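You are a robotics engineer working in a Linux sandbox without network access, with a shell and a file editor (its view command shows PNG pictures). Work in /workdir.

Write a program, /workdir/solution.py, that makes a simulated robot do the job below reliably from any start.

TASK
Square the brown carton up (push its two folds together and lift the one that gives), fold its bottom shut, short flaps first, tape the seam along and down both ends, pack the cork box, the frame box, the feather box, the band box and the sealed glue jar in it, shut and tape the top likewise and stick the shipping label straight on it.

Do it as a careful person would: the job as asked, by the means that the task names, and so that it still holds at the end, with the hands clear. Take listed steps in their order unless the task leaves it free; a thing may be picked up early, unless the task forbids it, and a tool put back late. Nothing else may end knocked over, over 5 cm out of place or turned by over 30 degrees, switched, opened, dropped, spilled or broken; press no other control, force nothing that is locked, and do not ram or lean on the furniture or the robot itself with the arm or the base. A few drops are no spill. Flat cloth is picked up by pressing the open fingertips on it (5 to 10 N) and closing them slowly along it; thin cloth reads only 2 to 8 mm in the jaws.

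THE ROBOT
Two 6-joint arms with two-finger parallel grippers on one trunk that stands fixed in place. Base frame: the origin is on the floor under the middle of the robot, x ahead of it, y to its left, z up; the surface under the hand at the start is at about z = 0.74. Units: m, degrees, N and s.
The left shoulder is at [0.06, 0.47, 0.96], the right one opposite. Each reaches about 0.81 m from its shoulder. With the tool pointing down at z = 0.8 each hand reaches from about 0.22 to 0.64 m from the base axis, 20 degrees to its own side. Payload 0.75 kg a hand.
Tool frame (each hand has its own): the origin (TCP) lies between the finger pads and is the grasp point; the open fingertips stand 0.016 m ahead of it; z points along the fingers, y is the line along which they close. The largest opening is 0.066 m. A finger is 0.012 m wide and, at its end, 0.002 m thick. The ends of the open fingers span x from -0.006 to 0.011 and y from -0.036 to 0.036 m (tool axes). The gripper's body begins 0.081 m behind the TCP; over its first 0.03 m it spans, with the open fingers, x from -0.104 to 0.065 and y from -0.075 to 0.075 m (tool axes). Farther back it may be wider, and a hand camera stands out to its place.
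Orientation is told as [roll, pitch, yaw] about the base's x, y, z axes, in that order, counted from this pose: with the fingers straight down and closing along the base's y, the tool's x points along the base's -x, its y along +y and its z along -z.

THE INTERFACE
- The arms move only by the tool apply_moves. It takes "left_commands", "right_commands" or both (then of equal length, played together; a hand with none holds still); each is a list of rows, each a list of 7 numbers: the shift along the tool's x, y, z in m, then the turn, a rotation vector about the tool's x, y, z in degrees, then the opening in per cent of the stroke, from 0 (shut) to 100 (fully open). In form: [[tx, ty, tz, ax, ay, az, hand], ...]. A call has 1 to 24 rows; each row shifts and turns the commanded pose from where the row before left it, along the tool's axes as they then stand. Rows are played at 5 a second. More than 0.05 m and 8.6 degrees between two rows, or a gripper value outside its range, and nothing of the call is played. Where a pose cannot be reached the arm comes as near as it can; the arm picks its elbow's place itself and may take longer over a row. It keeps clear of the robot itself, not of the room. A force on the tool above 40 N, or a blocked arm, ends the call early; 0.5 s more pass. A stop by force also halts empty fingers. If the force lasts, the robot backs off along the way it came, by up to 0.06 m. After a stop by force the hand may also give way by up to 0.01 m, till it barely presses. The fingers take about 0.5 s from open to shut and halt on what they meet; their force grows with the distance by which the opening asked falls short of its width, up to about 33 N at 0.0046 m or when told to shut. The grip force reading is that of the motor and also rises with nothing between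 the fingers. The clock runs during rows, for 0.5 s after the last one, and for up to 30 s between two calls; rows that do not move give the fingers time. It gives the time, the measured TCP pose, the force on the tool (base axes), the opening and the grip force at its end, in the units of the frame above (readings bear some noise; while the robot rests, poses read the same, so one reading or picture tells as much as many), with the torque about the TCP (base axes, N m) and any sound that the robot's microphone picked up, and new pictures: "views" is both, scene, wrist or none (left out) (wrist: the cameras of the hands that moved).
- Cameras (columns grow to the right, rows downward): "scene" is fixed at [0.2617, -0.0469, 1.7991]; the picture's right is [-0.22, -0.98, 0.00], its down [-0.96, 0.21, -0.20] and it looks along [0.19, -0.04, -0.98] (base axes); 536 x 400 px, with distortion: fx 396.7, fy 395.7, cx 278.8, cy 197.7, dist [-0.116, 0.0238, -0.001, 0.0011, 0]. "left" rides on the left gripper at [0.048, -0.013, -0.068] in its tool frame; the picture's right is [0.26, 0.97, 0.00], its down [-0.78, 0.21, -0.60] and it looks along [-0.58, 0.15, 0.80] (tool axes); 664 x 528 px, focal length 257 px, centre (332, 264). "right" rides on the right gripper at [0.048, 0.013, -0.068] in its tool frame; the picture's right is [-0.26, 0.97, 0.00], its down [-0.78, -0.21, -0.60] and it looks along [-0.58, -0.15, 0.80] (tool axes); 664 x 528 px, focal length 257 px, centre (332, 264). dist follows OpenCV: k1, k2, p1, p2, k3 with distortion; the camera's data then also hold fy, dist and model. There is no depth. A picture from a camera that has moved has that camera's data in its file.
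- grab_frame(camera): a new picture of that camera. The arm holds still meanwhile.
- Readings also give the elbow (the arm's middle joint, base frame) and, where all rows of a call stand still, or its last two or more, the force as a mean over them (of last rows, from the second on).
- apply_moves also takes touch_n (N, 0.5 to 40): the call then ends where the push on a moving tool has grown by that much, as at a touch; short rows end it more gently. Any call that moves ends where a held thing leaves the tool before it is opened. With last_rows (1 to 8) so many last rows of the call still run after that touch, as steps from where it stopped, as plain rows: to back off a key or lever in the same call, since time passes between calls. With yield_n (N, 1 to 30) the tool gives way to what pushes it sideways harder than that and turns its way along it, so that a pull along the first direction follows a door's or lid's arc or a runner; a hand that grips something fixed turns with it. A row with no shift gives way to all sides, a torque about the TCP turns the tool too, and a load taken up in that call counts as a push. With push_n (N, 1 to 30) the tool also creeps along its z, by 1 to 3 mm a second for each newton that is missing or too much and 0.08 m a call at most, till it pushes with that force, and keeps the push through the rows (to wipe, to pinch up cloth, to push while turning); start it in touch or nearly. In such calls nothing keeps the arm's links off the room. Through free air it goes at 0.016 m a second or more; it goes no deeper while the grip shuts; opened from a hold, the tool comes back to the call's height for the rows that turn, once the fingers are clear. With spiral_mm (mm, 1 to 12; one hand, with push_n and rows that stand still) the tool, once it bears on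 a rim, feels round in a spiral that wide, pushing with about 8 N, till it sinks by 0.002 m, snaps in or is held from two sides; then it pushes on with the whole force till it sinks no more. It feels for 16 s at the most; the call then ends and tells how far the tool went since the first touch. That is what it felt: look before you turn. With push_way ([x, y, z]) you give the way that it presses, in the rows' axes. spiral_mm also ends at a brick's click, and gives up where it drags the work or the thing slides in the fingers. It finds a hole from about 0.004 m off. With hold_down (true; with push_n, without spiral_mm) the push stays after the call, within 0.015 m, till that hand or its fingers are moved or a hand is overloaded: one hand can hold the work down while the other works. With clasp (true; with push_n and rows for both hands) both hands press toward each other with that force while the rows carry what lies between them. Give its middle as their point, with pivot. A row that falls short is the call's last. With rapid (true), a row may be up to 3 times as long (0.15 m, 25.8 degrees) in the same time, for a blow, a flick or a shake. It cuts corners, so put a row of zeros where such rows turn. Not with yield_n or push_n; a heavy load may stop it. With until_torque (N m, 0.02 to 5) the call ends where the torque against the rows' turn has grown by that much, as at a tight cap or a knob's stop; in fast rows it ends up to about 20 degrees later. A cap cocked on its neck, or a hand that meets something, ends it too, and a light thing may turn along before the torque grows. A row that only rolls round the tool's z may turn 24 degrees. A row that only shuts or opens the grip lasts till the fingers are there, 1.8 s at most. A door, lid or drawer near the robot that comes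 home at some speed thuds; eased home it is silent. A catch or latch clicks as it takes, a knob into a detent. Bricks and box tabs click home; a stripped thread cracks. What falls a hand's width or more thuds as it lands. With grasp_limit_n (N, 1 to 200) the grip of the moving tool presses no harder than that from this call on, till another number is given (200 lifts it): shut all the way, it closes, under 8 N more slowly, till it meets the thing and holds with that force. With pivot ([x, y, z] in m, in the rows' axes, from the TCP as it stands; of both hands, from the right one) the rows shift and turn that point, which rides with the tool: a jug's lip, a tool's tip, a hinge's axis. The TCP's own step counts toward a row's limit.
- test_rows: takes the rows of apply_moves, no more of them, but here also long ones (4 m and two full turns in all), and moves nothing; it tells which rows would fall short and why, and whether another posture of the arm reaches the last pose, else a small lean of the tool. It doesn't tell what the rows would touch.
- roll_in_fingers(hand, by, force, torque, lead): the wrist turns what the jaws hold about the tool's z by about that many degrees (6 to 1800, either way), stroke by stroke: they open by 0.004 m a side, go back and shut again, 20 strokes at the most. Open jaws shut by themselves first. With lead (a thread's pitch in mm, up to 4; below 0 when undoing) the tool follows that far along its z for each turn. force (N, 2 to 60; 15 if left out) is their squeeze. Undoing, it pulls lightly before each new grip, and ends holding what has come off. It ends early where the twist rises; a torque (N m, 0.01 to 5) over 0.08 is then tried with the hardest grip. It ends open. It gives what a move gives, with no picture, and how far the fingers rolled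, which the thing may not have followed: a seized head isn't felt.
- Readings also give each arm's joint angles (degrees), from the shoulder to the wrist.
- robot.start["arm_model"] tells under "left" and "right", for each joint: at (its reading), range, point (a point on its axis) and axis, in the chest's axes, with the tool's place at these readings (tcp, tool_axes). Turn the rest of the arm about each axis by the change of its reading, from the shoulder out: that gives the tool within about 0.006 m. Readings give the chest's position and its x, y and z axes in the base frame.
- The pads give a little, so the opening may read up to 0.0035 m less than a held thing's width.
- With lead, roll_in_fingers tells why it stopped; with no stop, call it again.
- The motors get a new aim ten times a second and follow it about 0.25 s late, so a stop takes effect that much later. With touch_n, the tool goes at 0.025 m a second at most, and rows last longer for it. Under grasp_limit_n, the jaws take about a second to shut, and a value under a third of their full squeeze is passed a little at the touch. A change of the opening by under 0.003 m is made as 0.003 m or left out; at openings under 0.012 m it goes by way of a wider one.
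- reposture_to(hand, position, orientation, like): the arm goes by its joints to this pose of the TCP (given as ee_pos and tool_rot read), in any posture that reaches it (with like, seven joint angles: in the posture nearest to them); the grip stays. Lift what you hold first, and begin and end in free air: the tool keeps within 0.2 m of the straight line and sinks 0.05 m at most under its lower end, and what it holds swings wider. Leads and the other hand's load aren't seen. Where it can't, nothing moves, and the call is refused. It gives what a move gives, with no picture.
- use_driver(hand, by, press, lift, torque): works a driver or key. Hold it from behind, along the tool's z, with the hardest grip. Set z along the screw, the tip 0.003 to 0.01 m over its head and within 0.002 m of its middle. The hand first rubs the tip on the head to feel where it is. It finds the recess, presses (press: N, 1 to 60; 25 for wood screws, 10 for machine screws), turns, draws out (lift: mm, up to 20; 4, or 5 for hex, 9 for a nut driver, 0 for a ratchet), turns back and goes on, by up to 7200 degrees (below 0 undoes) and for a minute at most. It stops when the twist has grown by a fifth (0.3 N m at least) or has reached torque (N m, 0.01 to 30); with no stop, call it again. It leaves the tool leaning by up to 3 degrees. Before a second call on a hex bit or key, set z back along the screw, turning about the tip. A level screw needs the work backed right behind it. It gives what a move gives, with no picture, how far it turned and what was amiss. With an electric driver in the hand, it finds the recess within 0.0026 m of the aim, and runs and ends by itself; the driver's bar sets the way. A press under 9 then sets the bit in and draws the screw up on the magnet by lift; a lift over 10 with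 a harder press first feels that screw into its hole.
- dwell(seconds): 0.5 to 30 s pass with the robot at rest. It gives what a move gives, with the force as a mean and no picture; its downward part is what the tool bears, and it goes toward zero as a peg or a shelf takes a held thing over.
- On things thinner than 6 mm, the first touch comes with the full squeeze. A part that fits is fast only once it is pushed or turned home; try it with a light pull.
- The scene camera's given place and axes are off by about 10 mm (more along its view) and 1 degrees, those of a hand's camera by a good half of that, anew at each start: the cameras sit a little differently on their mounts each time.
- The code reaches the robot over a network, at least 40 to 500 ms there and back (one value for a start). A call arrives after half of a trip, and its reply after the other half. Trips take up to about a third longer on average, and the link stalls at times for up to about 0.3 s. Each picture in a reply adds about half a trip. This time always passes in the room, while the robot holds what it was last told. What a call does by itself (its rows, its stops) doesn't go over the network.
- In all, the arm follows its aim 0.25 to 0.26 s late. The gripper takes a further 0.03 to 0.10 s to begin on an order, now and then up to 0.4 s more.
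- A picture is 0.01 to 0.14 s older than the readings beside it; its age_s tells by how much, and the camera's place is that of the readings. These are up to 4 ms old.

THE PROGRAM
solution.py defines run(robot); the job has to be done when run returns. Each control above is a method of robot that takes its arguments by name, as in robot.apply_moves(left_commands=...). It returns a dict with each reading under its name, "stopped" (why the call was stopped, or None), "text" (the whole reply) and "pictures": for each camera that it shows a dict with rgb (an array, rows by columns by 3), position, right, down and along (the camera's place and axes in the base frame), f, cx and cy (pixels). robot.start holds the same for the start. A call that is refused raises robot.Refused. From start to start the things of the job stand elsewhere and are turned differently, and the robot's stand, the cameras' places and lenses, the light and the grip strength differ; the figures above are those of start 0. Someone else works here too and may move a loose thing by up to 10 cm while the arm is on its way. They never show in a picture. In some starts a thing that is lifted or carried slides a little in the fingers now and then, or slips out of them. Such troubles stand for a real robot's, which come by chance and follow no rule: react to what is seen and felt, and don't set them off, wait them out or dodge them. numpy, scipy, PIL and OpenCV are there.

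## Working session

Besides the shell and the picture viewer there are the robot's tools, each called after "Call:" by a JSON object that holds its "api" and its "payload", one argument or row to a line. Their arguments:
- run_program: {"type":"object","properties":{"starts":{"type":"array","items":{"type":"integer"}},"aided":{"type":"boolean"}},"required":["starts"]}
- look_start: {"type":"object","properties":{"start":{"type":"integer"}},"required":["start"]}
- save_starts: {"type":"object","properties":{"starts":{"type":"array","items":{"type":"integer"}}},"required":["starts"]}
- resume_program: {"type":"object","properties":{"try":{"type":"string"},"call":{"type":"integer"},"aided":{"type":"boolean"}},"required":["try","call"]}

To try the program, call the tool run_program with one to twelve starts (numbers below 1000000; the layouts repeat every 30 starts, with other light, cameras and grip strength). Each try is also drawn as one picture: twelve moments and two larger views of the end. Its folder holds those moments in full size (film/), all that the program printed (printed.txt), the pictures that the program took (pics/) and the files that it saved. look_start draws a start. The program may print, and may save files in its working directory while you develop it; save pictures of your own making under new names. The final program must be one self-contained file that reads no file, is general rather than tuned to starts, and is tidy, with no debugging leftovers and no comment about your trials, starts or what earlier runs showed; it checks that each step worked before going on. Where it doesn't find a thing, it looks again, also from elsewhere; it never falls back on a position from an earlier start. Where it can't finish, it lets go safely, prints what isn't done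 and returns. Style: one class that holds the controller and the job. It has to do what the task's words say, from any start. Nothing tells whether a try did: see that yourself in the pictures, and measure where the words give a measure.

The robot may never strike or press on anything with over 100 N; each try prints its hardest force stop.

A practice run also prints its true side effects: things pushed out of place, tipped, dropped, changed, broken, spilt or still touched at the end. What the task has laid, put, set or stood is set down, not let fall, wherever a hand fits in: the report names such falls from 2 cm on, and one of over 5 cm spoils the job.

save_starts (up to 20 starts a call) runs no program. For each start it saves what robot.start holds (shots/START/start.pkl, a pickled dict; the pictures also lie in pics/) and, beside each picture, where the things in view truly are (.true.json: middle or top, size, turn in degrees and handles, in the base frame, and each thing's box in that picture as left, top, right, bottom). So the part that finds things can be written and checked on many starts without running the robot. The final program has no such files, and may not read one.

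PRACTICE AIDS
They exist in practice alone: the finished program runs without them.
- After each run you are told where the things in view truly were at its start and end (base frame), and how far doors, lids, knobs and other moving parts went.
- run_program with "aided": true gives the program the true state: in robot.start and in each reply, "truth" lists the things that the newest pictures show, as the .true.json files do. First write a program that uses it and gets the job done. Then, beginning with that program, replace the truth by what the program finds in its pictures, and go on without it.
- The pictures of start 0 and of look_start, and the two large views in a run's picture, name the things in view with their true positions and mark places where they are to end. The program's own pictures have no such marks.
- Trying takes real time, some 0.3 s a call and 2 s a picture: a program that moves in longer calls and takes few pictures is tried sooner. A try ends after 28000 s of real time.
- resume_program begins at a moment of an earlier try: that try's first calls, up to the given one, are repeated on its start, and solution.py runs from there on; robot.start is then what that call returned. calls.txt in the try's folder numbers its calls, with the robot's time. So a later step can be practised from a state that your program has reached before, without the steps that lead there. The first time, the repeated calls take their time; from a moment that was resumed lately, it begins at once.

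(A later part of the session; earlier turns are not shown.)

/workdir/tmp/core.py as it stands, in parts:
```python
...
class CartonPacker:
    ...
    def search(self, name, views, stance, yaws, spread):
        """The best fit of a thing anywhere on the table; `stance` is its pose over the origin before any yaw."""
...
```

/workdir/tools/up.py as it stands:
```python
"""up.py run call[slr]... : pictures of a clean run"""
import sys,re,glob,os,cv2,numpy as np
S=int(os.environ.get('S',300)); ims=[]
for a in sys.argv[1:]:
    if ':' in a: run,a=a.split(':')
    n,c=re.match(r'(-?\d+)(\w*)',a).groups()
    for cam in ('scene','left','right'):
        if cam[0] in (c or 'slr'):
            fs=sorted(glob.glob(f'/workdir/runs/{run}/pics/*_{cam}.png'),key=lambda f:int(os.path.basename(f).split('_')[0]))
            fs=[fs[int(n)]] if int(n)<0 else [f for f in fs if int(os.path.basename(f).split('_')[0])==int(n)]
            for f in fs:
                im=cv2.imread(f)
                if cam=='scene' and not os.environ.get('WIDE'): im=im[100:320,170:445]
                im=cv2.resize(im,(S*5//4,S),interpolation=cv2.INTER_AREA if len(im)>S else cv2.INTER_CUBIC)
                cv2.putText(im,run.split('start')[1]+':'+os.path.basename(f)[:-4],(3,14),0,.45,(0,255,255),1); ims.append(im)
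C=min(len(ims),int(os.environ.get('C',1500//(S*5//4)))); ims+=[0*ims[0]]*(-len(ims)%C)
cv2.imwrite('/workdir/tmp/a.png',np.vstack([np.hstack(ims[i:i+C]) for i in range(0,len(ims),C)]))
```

View /workdir/runs/123_start317/film.png

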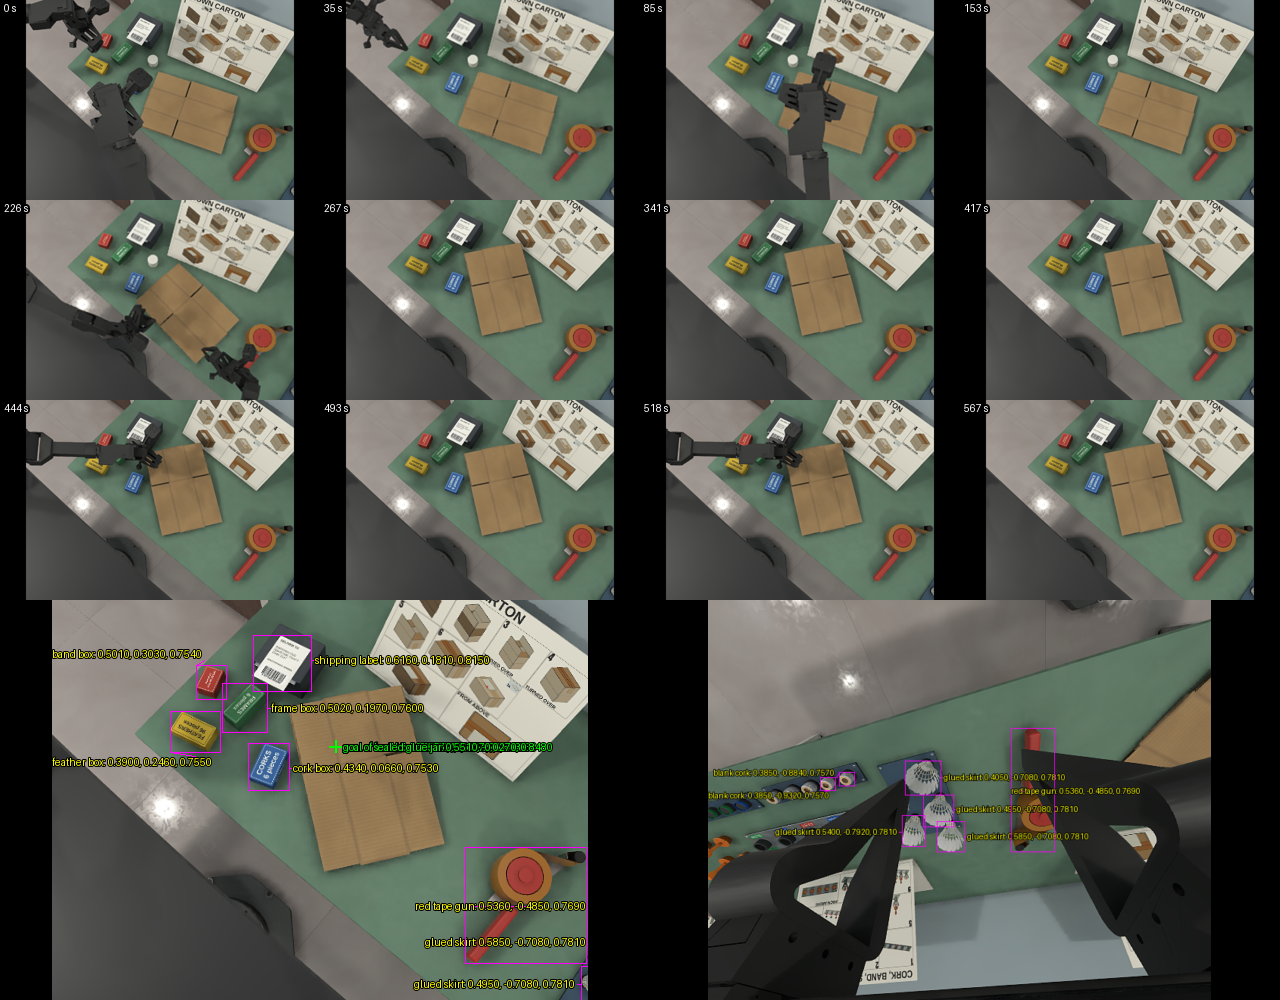

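```bash
cd /workdir && cat src/70_setup.py; ls runs/123_start317/film; WIDE=1 S=380 C=3 python3 tools/up.py 123_start317:83s 85s 85r 95s 95r 98s
```

```text
    # ------------------------------------------------------------------ squaring the carton up

    def flat_pose(self):
        """The carton's pose when it is pressed flat on the wall that it lies on."""
        return self.place[CARTON] @ shift(WIDTH / 2 * (heading(2) - heading(self.bends[0])))

    def see_flat(self, *cameras):
        """Looks at the flat carton, which stays a little open once its fold has been lifted."""
        if self.bends[0] < 25:
            self.place[CARTON] = raised(self.place[CARTON], self.table + RESTING[CARTON] - self.flat_pose()[2, 3])
        return self.see(CARTON, ('scene', *cameras), LYING if self.bends[0] > 4 else ON_TABLE)

    def pin_pose(self, flat, hold, height=0.0, inward=0.0):
        """The left hand's shut fingertips on the strip of the lower layer that the upper one leaves bare."""
        spot = apply(flat, (-0.055, 0, SHORT_HINGE + FLAP - inward))
        spot[2] = self.table + BOARD + height
        return tip_at(spot, turn(Z, bearing(-flat[:3, 2])) @ pointing(*hold), vec(0.005, -0.002, 0))

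    def lift_pose(self, flat, hold, angle, radius=0.14):
        """The right hand's lower fingertip under the fold that gives, with the walls opened by an angle."""
        along, (slope, swing, side) = flat[:3, 0], hold
        hinge = apply(flat, (0.03, 0, 0.085)) * (1, 1, 0) + (self.table + BOARD) * Z
        spot = hinge + radius * (cos(angle) * along + sin(angle) * Z) + 0.005 * (sin(angle) * along - cos(angle) * Z)
        attitude = pointing(bearing(-along) + swing, max(35, slope - 0.8 * angle), 90 * side)
        return tip_at(spot, attitude, -side * STROKE / 2 * Y)

    def cramped(self, flats):
        """By how much the flat carton lacks room, on its way through poses or when it opens in the last one."""
        gaps = [distance(wireframe(self.place[name] @ self.body(name)), np.array(flats) @ SHEET).min() * weight
                for name, weight in ((GUN, 0.5), (FEEDER, 2), (LABEL, 0.5))]
        overhang = self.edges[0] - 0.01 - apply(flats[-1], (0, 0, LONG_HINGE + FLAP))[0]
        return np.maximum([overhang, *np.negative(gaps)], 0).sum()

    def plan_squaring(self):
        """A place for the flat carton where both hands can open it, the next stop on the way and the room needed."""
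        here, plans = self.flat_pose(), []
        staying = [wireframe(self.place[name] @ self.body(name)) for name in GOODS
                   if name not in self.in_the_way(self.work_room())]
        for x, y, yaw in itertools.product(np.arange(0.43, 0.52, 0.01), np.arange(-0.22, -0.05, 0.02),
                                           range(-125, -79, 5)):
            flat = shift((x, y, here[2, 3])) @ turn(Z, yaw) @ shift(WIDTH / 2 * X) @ turn(X, 90)
            hold = next((hold for hold in PIN_HOLDS if self.pin_margin(flat, hold) > 7), None)
            step, part = between(here, flat), line(here, flat, 1, 30)[0]
            for stop in (part, shift(flat[:3, 3] - part[:3, 3]) @ part) if hold else ():
                way = [*line(here, stop, count=3), *line(stop, flat, count=3)]
                room = np.array([*way @ SHEET, *self.hand_room(self.pin_pose(flat, hold), 0)])
                moved = sum(distance(points, room).min() < 0.003 for points in staying)
                cost = 60 * norm(step[:3]) + 0.1 * norm(step[3:]) + 5 * moved
                plans.append((cost + 500 * self.cramped(way) + 1000 * self.cramped([flat]), flat, stop, room))
        for _, flat, stop, room in sorted(plans, key=first):
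            if self.squaring_grips(flat, list(GOODS))[0] > 6:
                return flat, stop, room
        raise RuntimeError('there is no place to open the carton')

    def pin_margin(self, flat, hold):
        """How well the left hand reaches the strip, with the lower aim of its push clear of the robot's stand."""
        q, spheres = self.posture(LEFT, self.pin_pose(flat, hold), 1), hand_spheres(0)
        aim = raised(forward(LEFT, q - self.offset[LEFT])[0], -0.035)
        room = distance(apply(aim, spheres[:, :3]), STAND)[:, 0] - spheres[:, 3]
        return min(self.leeway(LEFT, q), 1000 * room.min() + 3)

    def squaring_grips(self, flat, skip=()):
        """The margin with which the hands can open the carton where it lies, and how each is best held."""
        skip = (CARTON, *HANDS, *skip)
        pin = max(PIN_HOLDS, key=lambda hold: min(self.pin_margin(flat, hold), 7))
        _, left = self.choose(LEFT, [[self.pin_pose(flat, pin, 0, inward) for inward in (-0.005, 0.008)]], 0, 0, skip)
        holds = list(itertools.product((50, 60, 70), (0, -15, 15), (1, -1)))
        stages = (4, 0.165), (2, 0.14), (12, 0.14), (25, 0.14), (25, 0.18), (50, 0.165), (110, 0.165)
        lifts = [[self.lift_pose(flat, hold, *stage) for stage in stages] for hold in holds]
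        j, right = self.choose(RIGHT, lifts, 0.1 * np.abs(holds).sum(1), STROKE, skip, enough=10)
        return min(left, right, self.pin_margin(flat, pin)), pin, holds[j]

    def slide_flat(self, target):
        """Slides the flat carton toward a pose under the right hand's fingertips; small circles let it turn."""
        def hold(pose, azimuth):
            return tip_at(apply(pose, (-0.01, 0.005, 0)), pointing(bearing(pose[:3, 0]) + azimuth, 86))

        azimuth, = self.best(RIGHT, zip(range(0, 360, 30)),
                             lambda azimuth: [hold(self.flat_pose(), azimuth), hold(target, azimuth)],
                             lambda azimuth: 0.02 * abs(azimuth - 120), opening=STROKE)
        self.move(RIGHT, raised(hold(self.flat_pose(), azimuth), 0.045 + WIDTH * sin(self.bends[0])), STROKE)
        if self.see_flat(RIGHT) > 0.02:
            return
        twist = wrap(bearing(target[:3, 0]) - bearing(self.place[CARTON][:3, 0]))
        start, end = hold(self.flat_pose(), azimuth), hold(target, azimuth + np.clip(0.6 * twist, -12, 12))
        self.touch(RIGHT, start, -Z)
        self.press(RIGHT, -10 * Z)
        circles = round(abs(twist) / 8)
        if not circles:
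            end = shift(0.005 * unit((end - start)[:3, 3])) @ end  # The arm gives so much before the carton moves.
        path = line(start, end, count=max(16 * circles, len(line(start, end, 0.006))))
        angles = np.linspace(0, 360 * circles, len(path) + 1)[1:]
        path = np.array([shift(0.008 * min(1, angle / 120, (angles[-1] - angle) / 120) * heading(angle)) @ pose
                         for angle, pose in zip(angles, path)])
        self.play({RIGHT: path}, {RIGHT: 5 * unit(np.diff(path[:, :3, 3], axis=0, prepend=[start[:3, 3]])) - 10 * Z})
        self.press(RIGHT, 0 * Z)
        self.go_by(RIGHT, 0.06 * Z)
        self.opened(target, self.bends[0] / 2 + 1)
        self.see_flat(RIGHT)

    def touch(self, hand, target, way):
        """Brings a hand up to a surface, the last part slowly and along `way`."""
        self.go(hand, shift(-0.016 * way) @ target, 0.015)
        self.trim(hand)
        self.go(hand, target, 0.004)

    def open_carton(self):
        """Pushes the right fold toward the left one and lifts it, while the left hand holds the lower layer."""
        self.see_flat()
        heights = itertools.cycle((0.003, 0.0045, 0.0015))
        for _ in range(15):
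            if self.bends[0] > 25:
                return
            target, stop, room = self.plan_squaring()
            self.make_room([*room, *self.work_room()])
            here = self.flat_pose()
            if (norm(between(here, target)[:3]) > 0.03 or self.squaring_grips(here)[0] < 3
                    or self.cramped([here]) > self.cramped([target]) + 0.012):
                self.slide_flat(stop)
            else:
                self.lift_fold(next(heights))
        raise RuntimeError('the carton does not open')

    def opened(self, flat, angle):
        """Notes that the walls have opened by an angle over a front wall that has stayed put."""
        self.place[CARTON] = flat @ shift(WIDTH / 2 * (heading(angle) - heading(2)))
        self.bends[0] = angle

    def is_opening(self, flat):
        """Whether the walls have followed the lifting finger."""
        views, shares = self.look('scene', LEFT), []
        for angle in (2, 42):
            self.opened(flat, angle)
            shares.append(self.fit(CARTON, views, self.place[CARTON], (0.01, 0.01, 0.004, 0, 0, 4, 3))[0])
        self.trace('lift %.2f %.2f' % (shares[1], shares[0]))
        return shares[1] > max(0.5, shares[0] + 0.1)

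    def lift_fold(self, height):
        """One try at opening the flat carton, with the left fingers coming in at a height."""
        def hover():
            grips = self.squaring_grips(self.flat_pose())
            self.move(RIGHT, raised(self.lift_pose(self.flat_pose(), grips[2], 4, 0.165), 0.06), STROKE)
            return grips

        _, pin, _ = hover()
        self.move(LEFT, self.pin_pose(self.flat_pose(), pin, 0.065, -0.006), 0)
        if self.see_flat(*HANDS) > 0.01:
            return
        flat = self.flat_pose()
        self.touch(LEFT, self.pin_pose(flat, pin, height + 0.003, -0.008), -Z)
        self.go(LEFT, self.pin_pose(flat, pin, height + 0.002, -0.006), 0.001)
        self.trim(LEFT)
        self.go(LEFT, self.pin_pose(flat, pin, height, 0.002), 0.002)
        self.trace('in')
        self.go(LEFT, self.pin_pose(flat, pin, 0, 0.008), 0.0008, force=-16 * Z)
        self.see_flat(*HANDS)
        flat, (_, _, hold) = self.flat_pose(), hover()
        rise, self.rise = self.rise, self.rise + 0.0015  # If the fingertip digs in, it has to come higher.
        self.touch(RIGHT, raised(self.lift_pose(flat, hold, 2, 0.158), rise), -Z)
        self.trace('z%.1f' % (1e3 * (apply(self.tool(RIGHT), (.004, -hold[2] * .035, .016))[2] - self.table)))
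        self.go(RIGHT, raised(self.lift_pose(flat, hold, 2.3), rise), 0.003)
        self.rise = 0.7 * rise
        self.trace('z%.1f' % (1e3 * (apply(self.tool(RIGHT), (.004, -hold[2] * .035, .016))[2] - self.table)))
        self.play({RIGHT: [self.lift_pose(flat, hold, angle) for angle in np.arange(3, 46, 2)]})
        if not self.is_opening(flat):
            self.press(LEFT, 0 * Z)
            self.go(LEFT, self.pin_pose(flat, pin, 0.005, -0.008), 0.004)
            self.play({RIGHT: [self.lift_pose(flat, hold, angle) for angle in np.arange(43, 3, -2.5)]})
            self.go(RIGHT, self.lift_pose(flat, hold, 4, 0.17), 0.01)
            self.opened(flat, 8)
        else:
            arc = [self.lift_pose(flat, hold, angle, 0.148 - angle / 4000) for angle in np.arange(48, 106, 3)]
            self.play({RIGHT: arc})
            self.wait(10)
            self.trace('top')
            self.play({RIGHT: arc[::-1]})
            self.go(RIGHT, self.lift_pose(flat, hold, 25, 0.19), 0.01)
            self.press(LEFT, 0 * Z)
            self.go_by(LEFT, 0.012 * Z, 0.004)
            self.opened(flat, 54)
        self.go(LEFT, self.pin_pose(flat, pin, 0.065, -0.008), 0.015)
        self.go(LEFT, self.pin_pose(flat, pin, 0.1, -0.03), 0.015)
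        self.park(LEFT)
        self.see(CARTON, ('scene', RIGHT), LYING)

    def work_room(self):
        """The space in which the carton is stood up, shut and turned over, and the space that it then walls off."""
        return [shift((*WORK_SPOT, self.table)) @ box for box in (
            turn(Z, WORK_YAW) @ block((0, 0, 0), (0.33, 0.22, 0.2)), block((0.02, -0.02, 0), (0.28, 0.29, 0.2)),
            block((0.25, -0.07, 0), (0.2, 0.34, 0.2)))]

00_0s.png
01_35s.png
02_85s.png
03_153s.png
04_226s.png
05_267s.png
06_341s.png
07_417s.png
08_444s.png
09_493s.png
10_518s.png
11_567s.png
```

View /workdir/tmp/a.png

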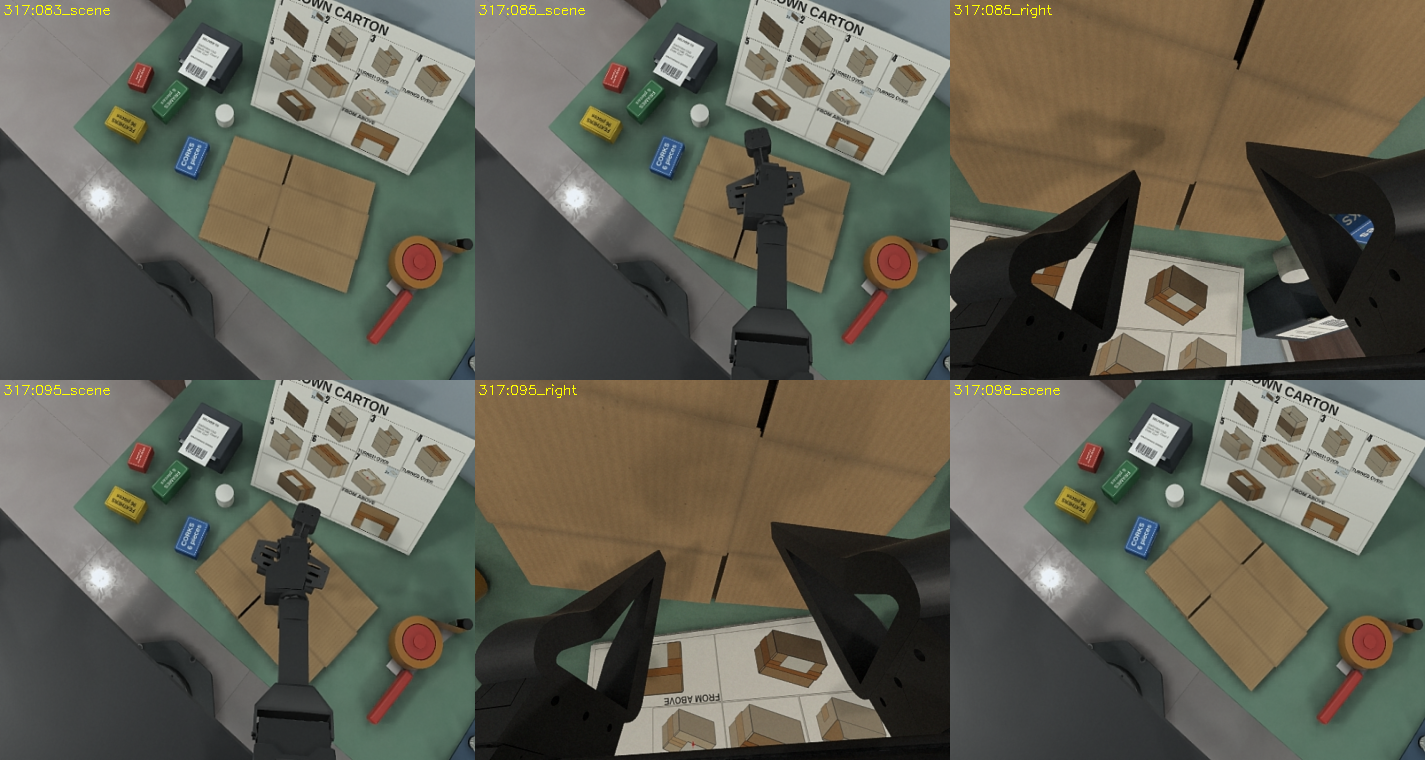

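```bash
cd /workdir && ls runs/123_start317/pics | grep png | sed -n 36,62p | tr '\n' ' '; WIDE=1 S=380 C=3 python3 tools/up.py 123_start317:103slr 112slr 113slr 114slr 115slr 116slr 117slr 118slr 119slr 120slr 121slr 122slr 123slr 124s 125s 126s 127s 128s
```

```text
095_scene.png 098_scene.png 103_left.png 103_right.png 103_scene.png 111_left.png 111_right.png 111_scene.png 126_scene.png 127_scene.png 128_scene.png 130_scene.png 133_left.png 133_scene.png 136_scene.png 138_left.png 141_left.png 145_right.png 148_right.png 153_scene.png 154_scene.png 155_scene.png 157_scene.png 160_left.png 160_scene.png 163_scene.png 165_left.png 
```

View /workdir/tmp/a.png

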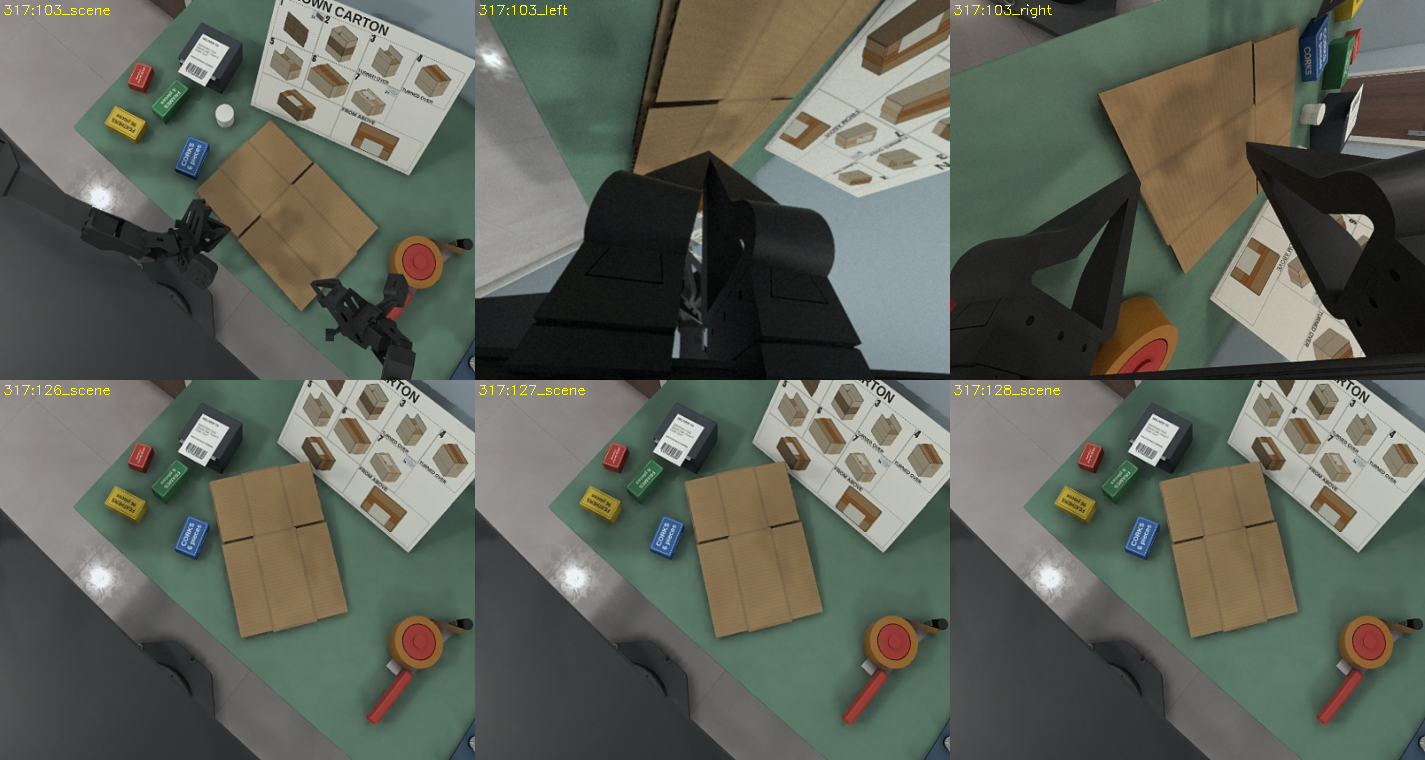

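```bash
cd /workdir && cat tools/mk.sh tools/sum.sh tools/pr.sh; RETRY=1 tools/mk.sh 2; WIDE=1 S=380 C=3 python3 tools/up.py 123_start317:111slr
```

```text
#!/bin/bash
# mk.sh [stop] [run step]   (env RETRY=1)
cd /workdir; tools/build.sh; cat tmp/core.py src/dev.py > solution.py; echo "STOP=${1:-99}; RETRY=${RETRY:-0}" >> solution.py
if [ -n "$2" ]; then python3 -c "
import pickle,zlib,sys
m=pickle.load(open('runs/$2/marks.pkl','rb'))[$3]; print('STATE=',repr(zlib.compress(pickle.dumps(m)))); print('resume at call',m[1],file=sys.stderr)" >> solution.py; fi
python3 -m py_compile solution.py
#!/bin/bash
# sum.sh [max lines per run] : mishaps of the last run call
cd /workdir; n=$(ls runs | tail -1 | cut -d_ -f1); for d in runs/${N:-$n}_*; do echo "== ${d#runs/} steps $(grep ^STEP $d/printed.txt | sed 's/STEP \([0-9]*\).* call \([0-9]*\).*/\1:\2/' | tr '\n' ' ') $(grep -c '^ALL DONE' $d/printed.txt | sed 's/1/DONE/;s/0/FAILED/')"; sed 's/ *$//' $d/printed.txt | grep -E "^Mishap|MISHAP|^ERR|^While" | sed 's/ play:[0-9]*//;s/ send:[0-9]*//;s/; the commanded pose is now the measured one//' | head -${1:-6} | cut -c1-${2:-210}; done
#!/bin/bash
# pr.sh run from to
sed 's/ *$//' /workdir/runs/$1/printed.txt | awk -v a=$2 -v b=$3 '($1+0>=a && $1+0<=b) || ($1=="NOTE" && $2>=a && $2<=b)' | cut -c1-${W:-170}
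```

View /workdir/tmp/a.png

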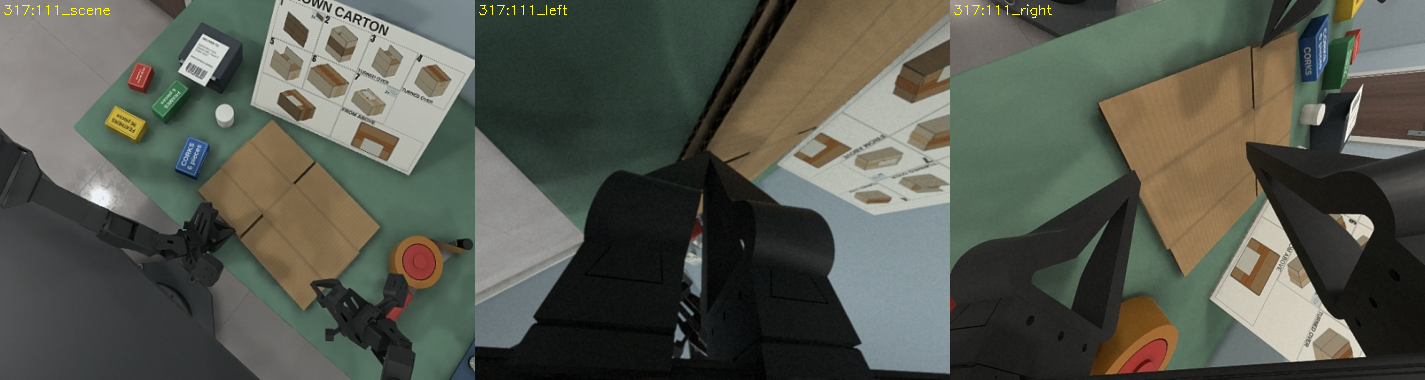

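Call:
{"api": "run_program", "payload": {
  "starts": [317],
  "aided": true
}}

```text
start 317: the program ran to its end; ended at 441 s after 158 calls; force stops 0; side effects: none; picture: runs/124_start317/film.png
truly, at the start (base frame, m): brown carton middle [0.461, -0.116, 0.742], turned -70.0 degrees; cork box middle [0.434, 0.066, 0.753], turned 18.0 degrees; brown carton inside top [0.419, -0.131, 0.819], turned -70.0 degrees; frame box middle [0.502, 0.197, 0.76], turned -180.0 degrees; feather box middle [0.39, 0.246, 0.755], turned 103.0 degrees; band box middle [0.501, 0.303, 0.754], turned -159.0 degrees; sealed glue jar middle [0.559, 0.069, 0.759], turned 98.0 degrees; shipping label middle [0.616, 0.181, 0.815], turned -80.0 degrees; label feeder middle [0.641, 0.186, 0.777], turned -80.0 degrees; brown carton left bottom flap middle [0.37, -0.117, 0.748], turned to 0.0 degrees (shut 90.0, open 0.0); brown carton front bottom flap middle [0.377, -0.147, 0.742], turned to -0.0 degrees (shut 90.0, open 0.0); brown carton left wall middle [0.45, -0.087, 0.748], turned to 2.0 degrees (shut 90.0, open 0.0); brown carton left top flap middle [0.53, -0.058, 0.748], turned to 0.0 degrees (shut 90.0, open 0.0); brown carton front top flap middle [0.544, -0.085, 0.742], turned to -0.0 degrees (shut 90.0, open 0.0); brown carton back bottom flap middle [0.429, -0.287, 0.751], turned to 0.0 degrees (shut 90.0, open 0.0); brown carton back wall middle [0.513, -0.256, 0.751], turned to 178.0 degrees (shut 90.0, open 0.0)
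truly, at the end (base frame, m): brown carton middle [0.494, -0.12, 0.742], turned -96.0 degrees; cork box middle [0.434, 0.068, 0.753], turned 16.0 degrees; brown carton inside top [0.45, -0.116, 0.819], turned -96.0 degrees; frame box middle [0.502, 0.197, 0.76], turned -180.0 degrees; feather box middle [0.39, 0.246, 0.755], turned 103.0 degrees; band box middle [0.501, 0.303, 0.754], turned -159.0 degrees; sealed glue jar middle [0.559, 0.069, 0.759], turned 98.0 degrees; shipping label middle [0.616, 0.181, 0.815], turned -80.0 degrees; brown carton right bottom flap middle [0.395, -0.261, 0.803], turned to 1.4 degrees (shut 90.0, open 0.0); brown carton right wall middle [0.479, -0.27, 0.803], turned to 53.7 degrees (shut 90.0, open 0.0); brown carton back bottom flap middle [0.397, -0.2, 0.867], turned to -0.1 degrees (shut 90.0, open 0.0); brown carton back wall middle [0.486, -0.209, 0.866], turned to 126.3 degrees (shut 90.0, open 0.0); brown carton right top flap middle [0.564, -0.279, 0.803], turned to 0.1 degrees (shut 90.0, open 0.0); red tape gun middle [0.536, -0.485, 0.769], turned -4.0 degrees; brown carton back top flap middle [0.574, -0.217, 0.866], turned to 0.3 degrees (shut 90.0, open 0.0); brown carton front bottom flap middle [0.406, -0.111, 0.742], turned to -0.0 degrees (shut 90.0, open 0.0)
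truly, parts that move: brown carton left bottom flap turns from 90 (shut) to 0 (open) degrees: 0 at the start, 0 to 0.6 on the way, 0.4 at the end; brown carton front bottom flap turns from 90 (shut) to 0 (open) degrees: -0 at the start, -1.7 to 0.1 on the way, -0 at the end; brown carton left wall turns from 90 (shut) to 0 (open) degrees: 2 at the start, 2 to 53.7 on the way, 53.7 at the end; brown carton left top flap turns from 90 (shut) to 0 (open) degrees: 0 at the start, -0.9 to 0 on the way, -0.9 at the end; brown carton front top flap turns from 90 (shut) to 0 (open) degrees: -0 at the start, -0 to 0.9 on the way, 0.9 at the end; brown carton back bottom flap turns from 90 (shut) to 0 (open) degrees: 0 at the start, -0.5 to 0 on the way, -0.1 at the end; brown carton back wall turns from 90 (shut) to 0 (open) degrees: 178 at the start, 76.5 to 178 on the way, 126.3 at the end; brown carton back top flap turns from 90 (shut) to 0 (open) degrees: 0 at the start, 0 to 0.3 on the way, 0.3 at the end
```

```bash
cd /workdir && tools/pr.sh 124_start317 60 160; sed -n 86,112p runs/123_start317/calls.txt | tr '\n' ';'; grep -h " lift " runs/1[012]*/printed.txt | awk '{ok=($3>0.5 && $3>$4+0.1); n[ok]++} END{print n[0], n[1]}'; grep -h " lift " runs/1[012]*/printed.txt | awk '!($3>0.5 && $3>$4+0.1)' | cut -c1-190 | tail -20
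```

```text
  61 see carto sh0.86 x1 d1 ?
  66 see carto sh0.82 x1 d1 at 489,-181,745/-70 nz0 err 2,0,-1/0.4 sq 2(2)
  75 see carto sh0.80 x1 d7 at 489,-176,745/-96 nz-0 err 2,-0,-1/0.7 sq 2(2)
  81 see carto sh0.89 x1 d1 at 489,-176,745/-96 nz-0 err 2,1,-0/0.3 sq 2(2)
  87 in at 492,-177,745/-96 nz-0 err -0,2,-0/0.3 sq 2(2)  l e-1,-0,3 F-4,8,5 r e-0,-1,1 F3,-1,3
  89 see carto sh0.87 x1 d6 at 493,-179,745/-96 nz0 err 2,0,-0/0.2 sq 2(2)
  93 z1.3 at 493,-179,745/-96 nz0 err 2,0,-0/0.3 sq 2(2)  l e-5,-2,6 F-7,7,22 r e0,0,-1 F-6,-1,6
  94 z1.3 at 494,-179,745/-96 nz-0 err 2,0,-0/0.3 sq 2(2)  l e-5,-2,6 F-8,8,22 r e-0,-5,-2 F-6,-8,9
  96 lift 0.21 0.49 at 493,-159,793/-103 nz-2 err 5,-1,-1/7.6 sq 2(42)  l e-5,1,-4 F-7,7,21 r e1,-2,-3 F0,-1,-6
  105 see carto sh0.89 x4 d41 at 479,-211,750/-100 nz-1 err 2,0,-1/-0.1 sq 2(4)
  111 see carto sh0.90 x1 d26 at 482,-232,745/-96 nz0 err 2,0,-0/0.2 sq 2(2)
  117 see carto sh0.82 x1 d1 at 482,-232,745/-96 nz-0 err 2,-0,-0/0.2 sq 2(2)
  125 see carto sh0.75 x1 d8 at 484,-188,745/-94 nz-0 err 2,-0,-0/0.3 sq 2(2)
  132 see carto sh0.93 x1 d0 at 484,-188,745/-94 nz0 err 2,-0,-0/0.1 sq 2(2)
  138 in at 488,-189,745/-96 nz0 err -2,0,-0/1.8 sq 2(2)  l e0,0,0 F-3,9,4 r e1,-0,-0 F2,-0,2
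  140 see carto sh0.90 x1 d7 at 489,-190,745/-96 nz0 err 2,0,-0/0.1 sq 2(2)
  144 z2.5 at 489,-190,745/-96 nz0 err 2,0,-0/0.1 sq 2(2)  l e-4,-0,-1 F-5,6,19 r e2,1,-0 F-5,-0,4
  145 z1.7 at 489,-190,745/-96 nz0 err 2,0,-0/0.1 sq 2(2)  l e-3,-0,-1 F-5,7,19 r e3,-5,-1 F-8,-7,6
  147 lift 0.78 0.36 at 492,-170,793/-96 nz-1 err 1,-0,-1/0.1 sq 42(42) rb3 l e-3,-0,-1 F-5,6,19 r e1,-2,-2 F-2,-3,-5
  149 top at 499,-97,815/-96 nz-0 err -6,-73,-23/-0.1 sq 104(42) rb3 l e-3,-0,-1 F-4,6,19 r e-1,0,-0 F-6,-6,2
  158 see carto sh0.89 x1 d1 at 493,-159,802/-96 nz-0 err 1,1,-0/-0.0 sq 54(54)
86 233.7 s apply_moves;87 235.3 s apply_moves;88 237.8 s apply_moves;89 238.7 s apply_moves;90 240.0 s apply_moves;91 241.9 s apply_moves;92 242.9 s apply_moves;93 244.4 s apply_moves;94 246.2 s apply_moves;95 249.3 s apply_moves;96 251.4 s apply_moves;97 256.9 s apply_moves;98 260.1 s apply_moves;99 261.0 s reposture_to;100 264.9 s apply_moves;101 265.7 s reposture_to;102 265.9 s grab_frame;103 266.8 s grab_frame;104 267.1 s grab_frame;105 280.3 s apply_moves;106 280.5 s grab_frame;107 290.1 s apply_moves;108 291.7 s apply_moves;109 292.6 s apply_moves;110 299.3 s apply_moves;111 300.7 s apply_moves;112 300.9 s grab_frame;4 88
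  215 lift 0.25 at 505,-201,795/-110 nz0 err 1,1,18/-0.0 sq 43(42) rb2 l e-1,0,-2 F-6,10,18 r e-3,-2,-3 F-1,-2,-7
  116 lift 0.69 0.65 at 494,-210,796/-99 nz-0 err -0,-1,-2/-0.2 sq 43(42) rb3 l e-4,-1,-1 F-4,5,18 r e1,-1,-1 F-1,-1,-6
  95 lift 0.30 0.92 at 504,-128,750/-80 nz0 err -4,14,47/-0.8 sq 2(42)  l e-4,-1,-2 F-1,-1,16 r e0,-1,1 F6,-0,-3
  96 lift 0.21 0.49 at 493,-159,793/-103 nz-2 err 5,-1,-1/7.6 sq 2(42)  l e-5,1,-4 F-7,7,21 r e1,-2,-3 F0,-1,-6
```

```bash
cd /workdir && python3 - <<'E'
import glob,re,collections
rows=[]
for f in sorted(glob.glob('runs/*_start*/printed.txt')):
    n=int(f.split('/')[1].split('_')[0])
    if n<85: continue
    L=open(f).read().split('\n'); i_=z=None
    for l in L:
        w=l.split()
        if len(w)<3: continue
        m=re.search(r' l e(-?\d+),(-?\d+),(-?\d+)',l)
        if w[1]=='in' and m: i_=int(m[3])
        if re.match(r'z-?\d',w[1]) and m: z=int(m[3])
        if w[1]=='lift' and z is not None:
            sq=re.search(r'sq (\d+)',l)
            if sq: rows.append((f.split('/')[1],i_,z,int(sq[1])))
            z=None
print(len(rows))
print('ok  z',sorted(collections.Counter(r[2] for r in rows if r[3]>30).items()))
print('ok  in',sorted(collections.Counter(r[1] for r in rows if r[3]>30).items()))
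print([r for r in rows if r[3]<=30])
E
```

```text
123
ok  z [(-3, 6), (-2, 35), (-1, 65), (0, 15)]
ok  in [(-2, 8), (-1, 37), (0, 60), (1, 13), (2, 3)]
[('121_start37', 3, 0, 2), ('124_start317', 3, 6, 2)]
```

```bash
cd /workdir && ls runs/123_start311/pics | grep png | tail -75 | head -40 | tr '\n' ' '; grep -n "GUN\|NOSE\|HANDLE" src/20_shapes.py | cut -c1-220
```

```text
596_right.png 596_scene.png 598_right.png 598_scene.png 606_right.png 606_scene.png 609_right.png 609_scene.png 615_left.png 615_scene.png 626_left.png 626_right.png 626_scene.png 631_left.png 631_scene.png 636_right.png 636_scene.png 646_left.png 646_right.png 646_scene.png 650_left.png 650_right.png 650_scene.png 664_left.png 664_right.png 664_scene.png 666_right.png 666_scene.png 669_right.png 683_scene.png 685_scene.png 687_left.png 690_left.png 693_right.png 696_right.png 699_right.png 701_scene.png 703_right.png 703_scene.png 706_right.png 92:TABLE, CARTON, GUN, LABEL, FEEDER = 'table', 'carton', 'tape gun', 'shipping label', 'label feeder'
103:SHAPES[GUN] = {
112:RESTING = {GUN: 0.029, LABEL: 0.075, CARTON: 0.006, **{name: size[2] / 2 for name, size in SIZES.items()}}
114:FALLEN = {GUN: (turn(X, 180), turn(Y, -22) @ turn(X, -90), turn(Y, 48) @ turn(X, -90), turn(Y, -6) @ turn(X, 90)),
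117:ROLLER, NOSE = 0.0125, vec(0.015, 0, -0.029)
118:GUN_GRASP = shift((-0.186, 0.0315, -0.009)) @ pointing(0, 50, 180)
119:HANDLE_END = vec(-0.262, 0.0315, 0)
120:GUN_SLIPS = (0, -0.015 * Z, 0.015 * X, -0.03 * Z, 0.03 * X, 0.02 * (X - Z), 0.05 * X)
139:GUN_SPOT, GUN_YAW = vec(0.56, -0.4), 35
193:HELD_SHAPES = {**SHAPES, LABEL: {'white': drooping_label()}, GUN: {
194:    'tape': np.array([*SHAPES[GUN]['tape'], *drum((0, 0, 0), ROLLER, 0.049, 4),
196:    'red': SHAPES[GUN]['red'],
197:    None: SHAPES[GUN][None][:2],
```

View /workdir/runs/123_start311/film.png

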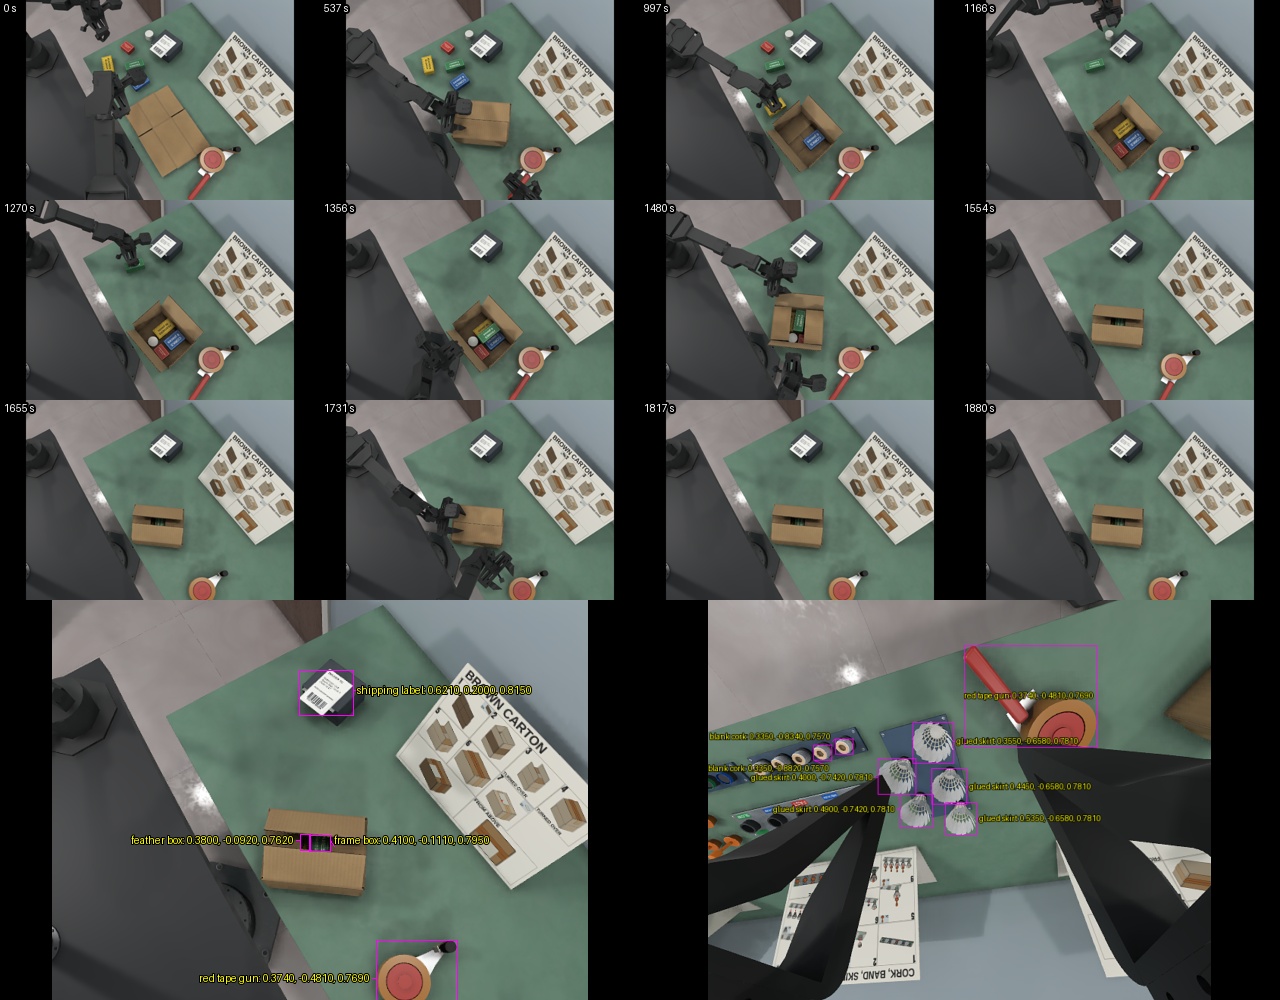

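```bash
cd /workdir && ls runs/123_start311/pics | grep png | tail -36 | sed 's/.png//;s/_\(.\).*/\1/' | tr '\n' ' '; WIDE=1 S=240 C=5 python3 tools/up.py 123_start311:669r 683s 699r 703r 706r $(ls runs/123_start311/pics | grep png | tail -35 | grep right | head -10 | sed 's/.png//;s/_\(.\).*/\1/')
```

```text
706r 718r 718s 721s 723s 725l 728l 731r 734r 737r 739s 745r 745s 747r 747s 749r 749s 752r 758s 760s 762l 765l 768r 771r 774r 776s 779s 781s 783l 786l 789r 792r 795r 797s 799r 799s 
```

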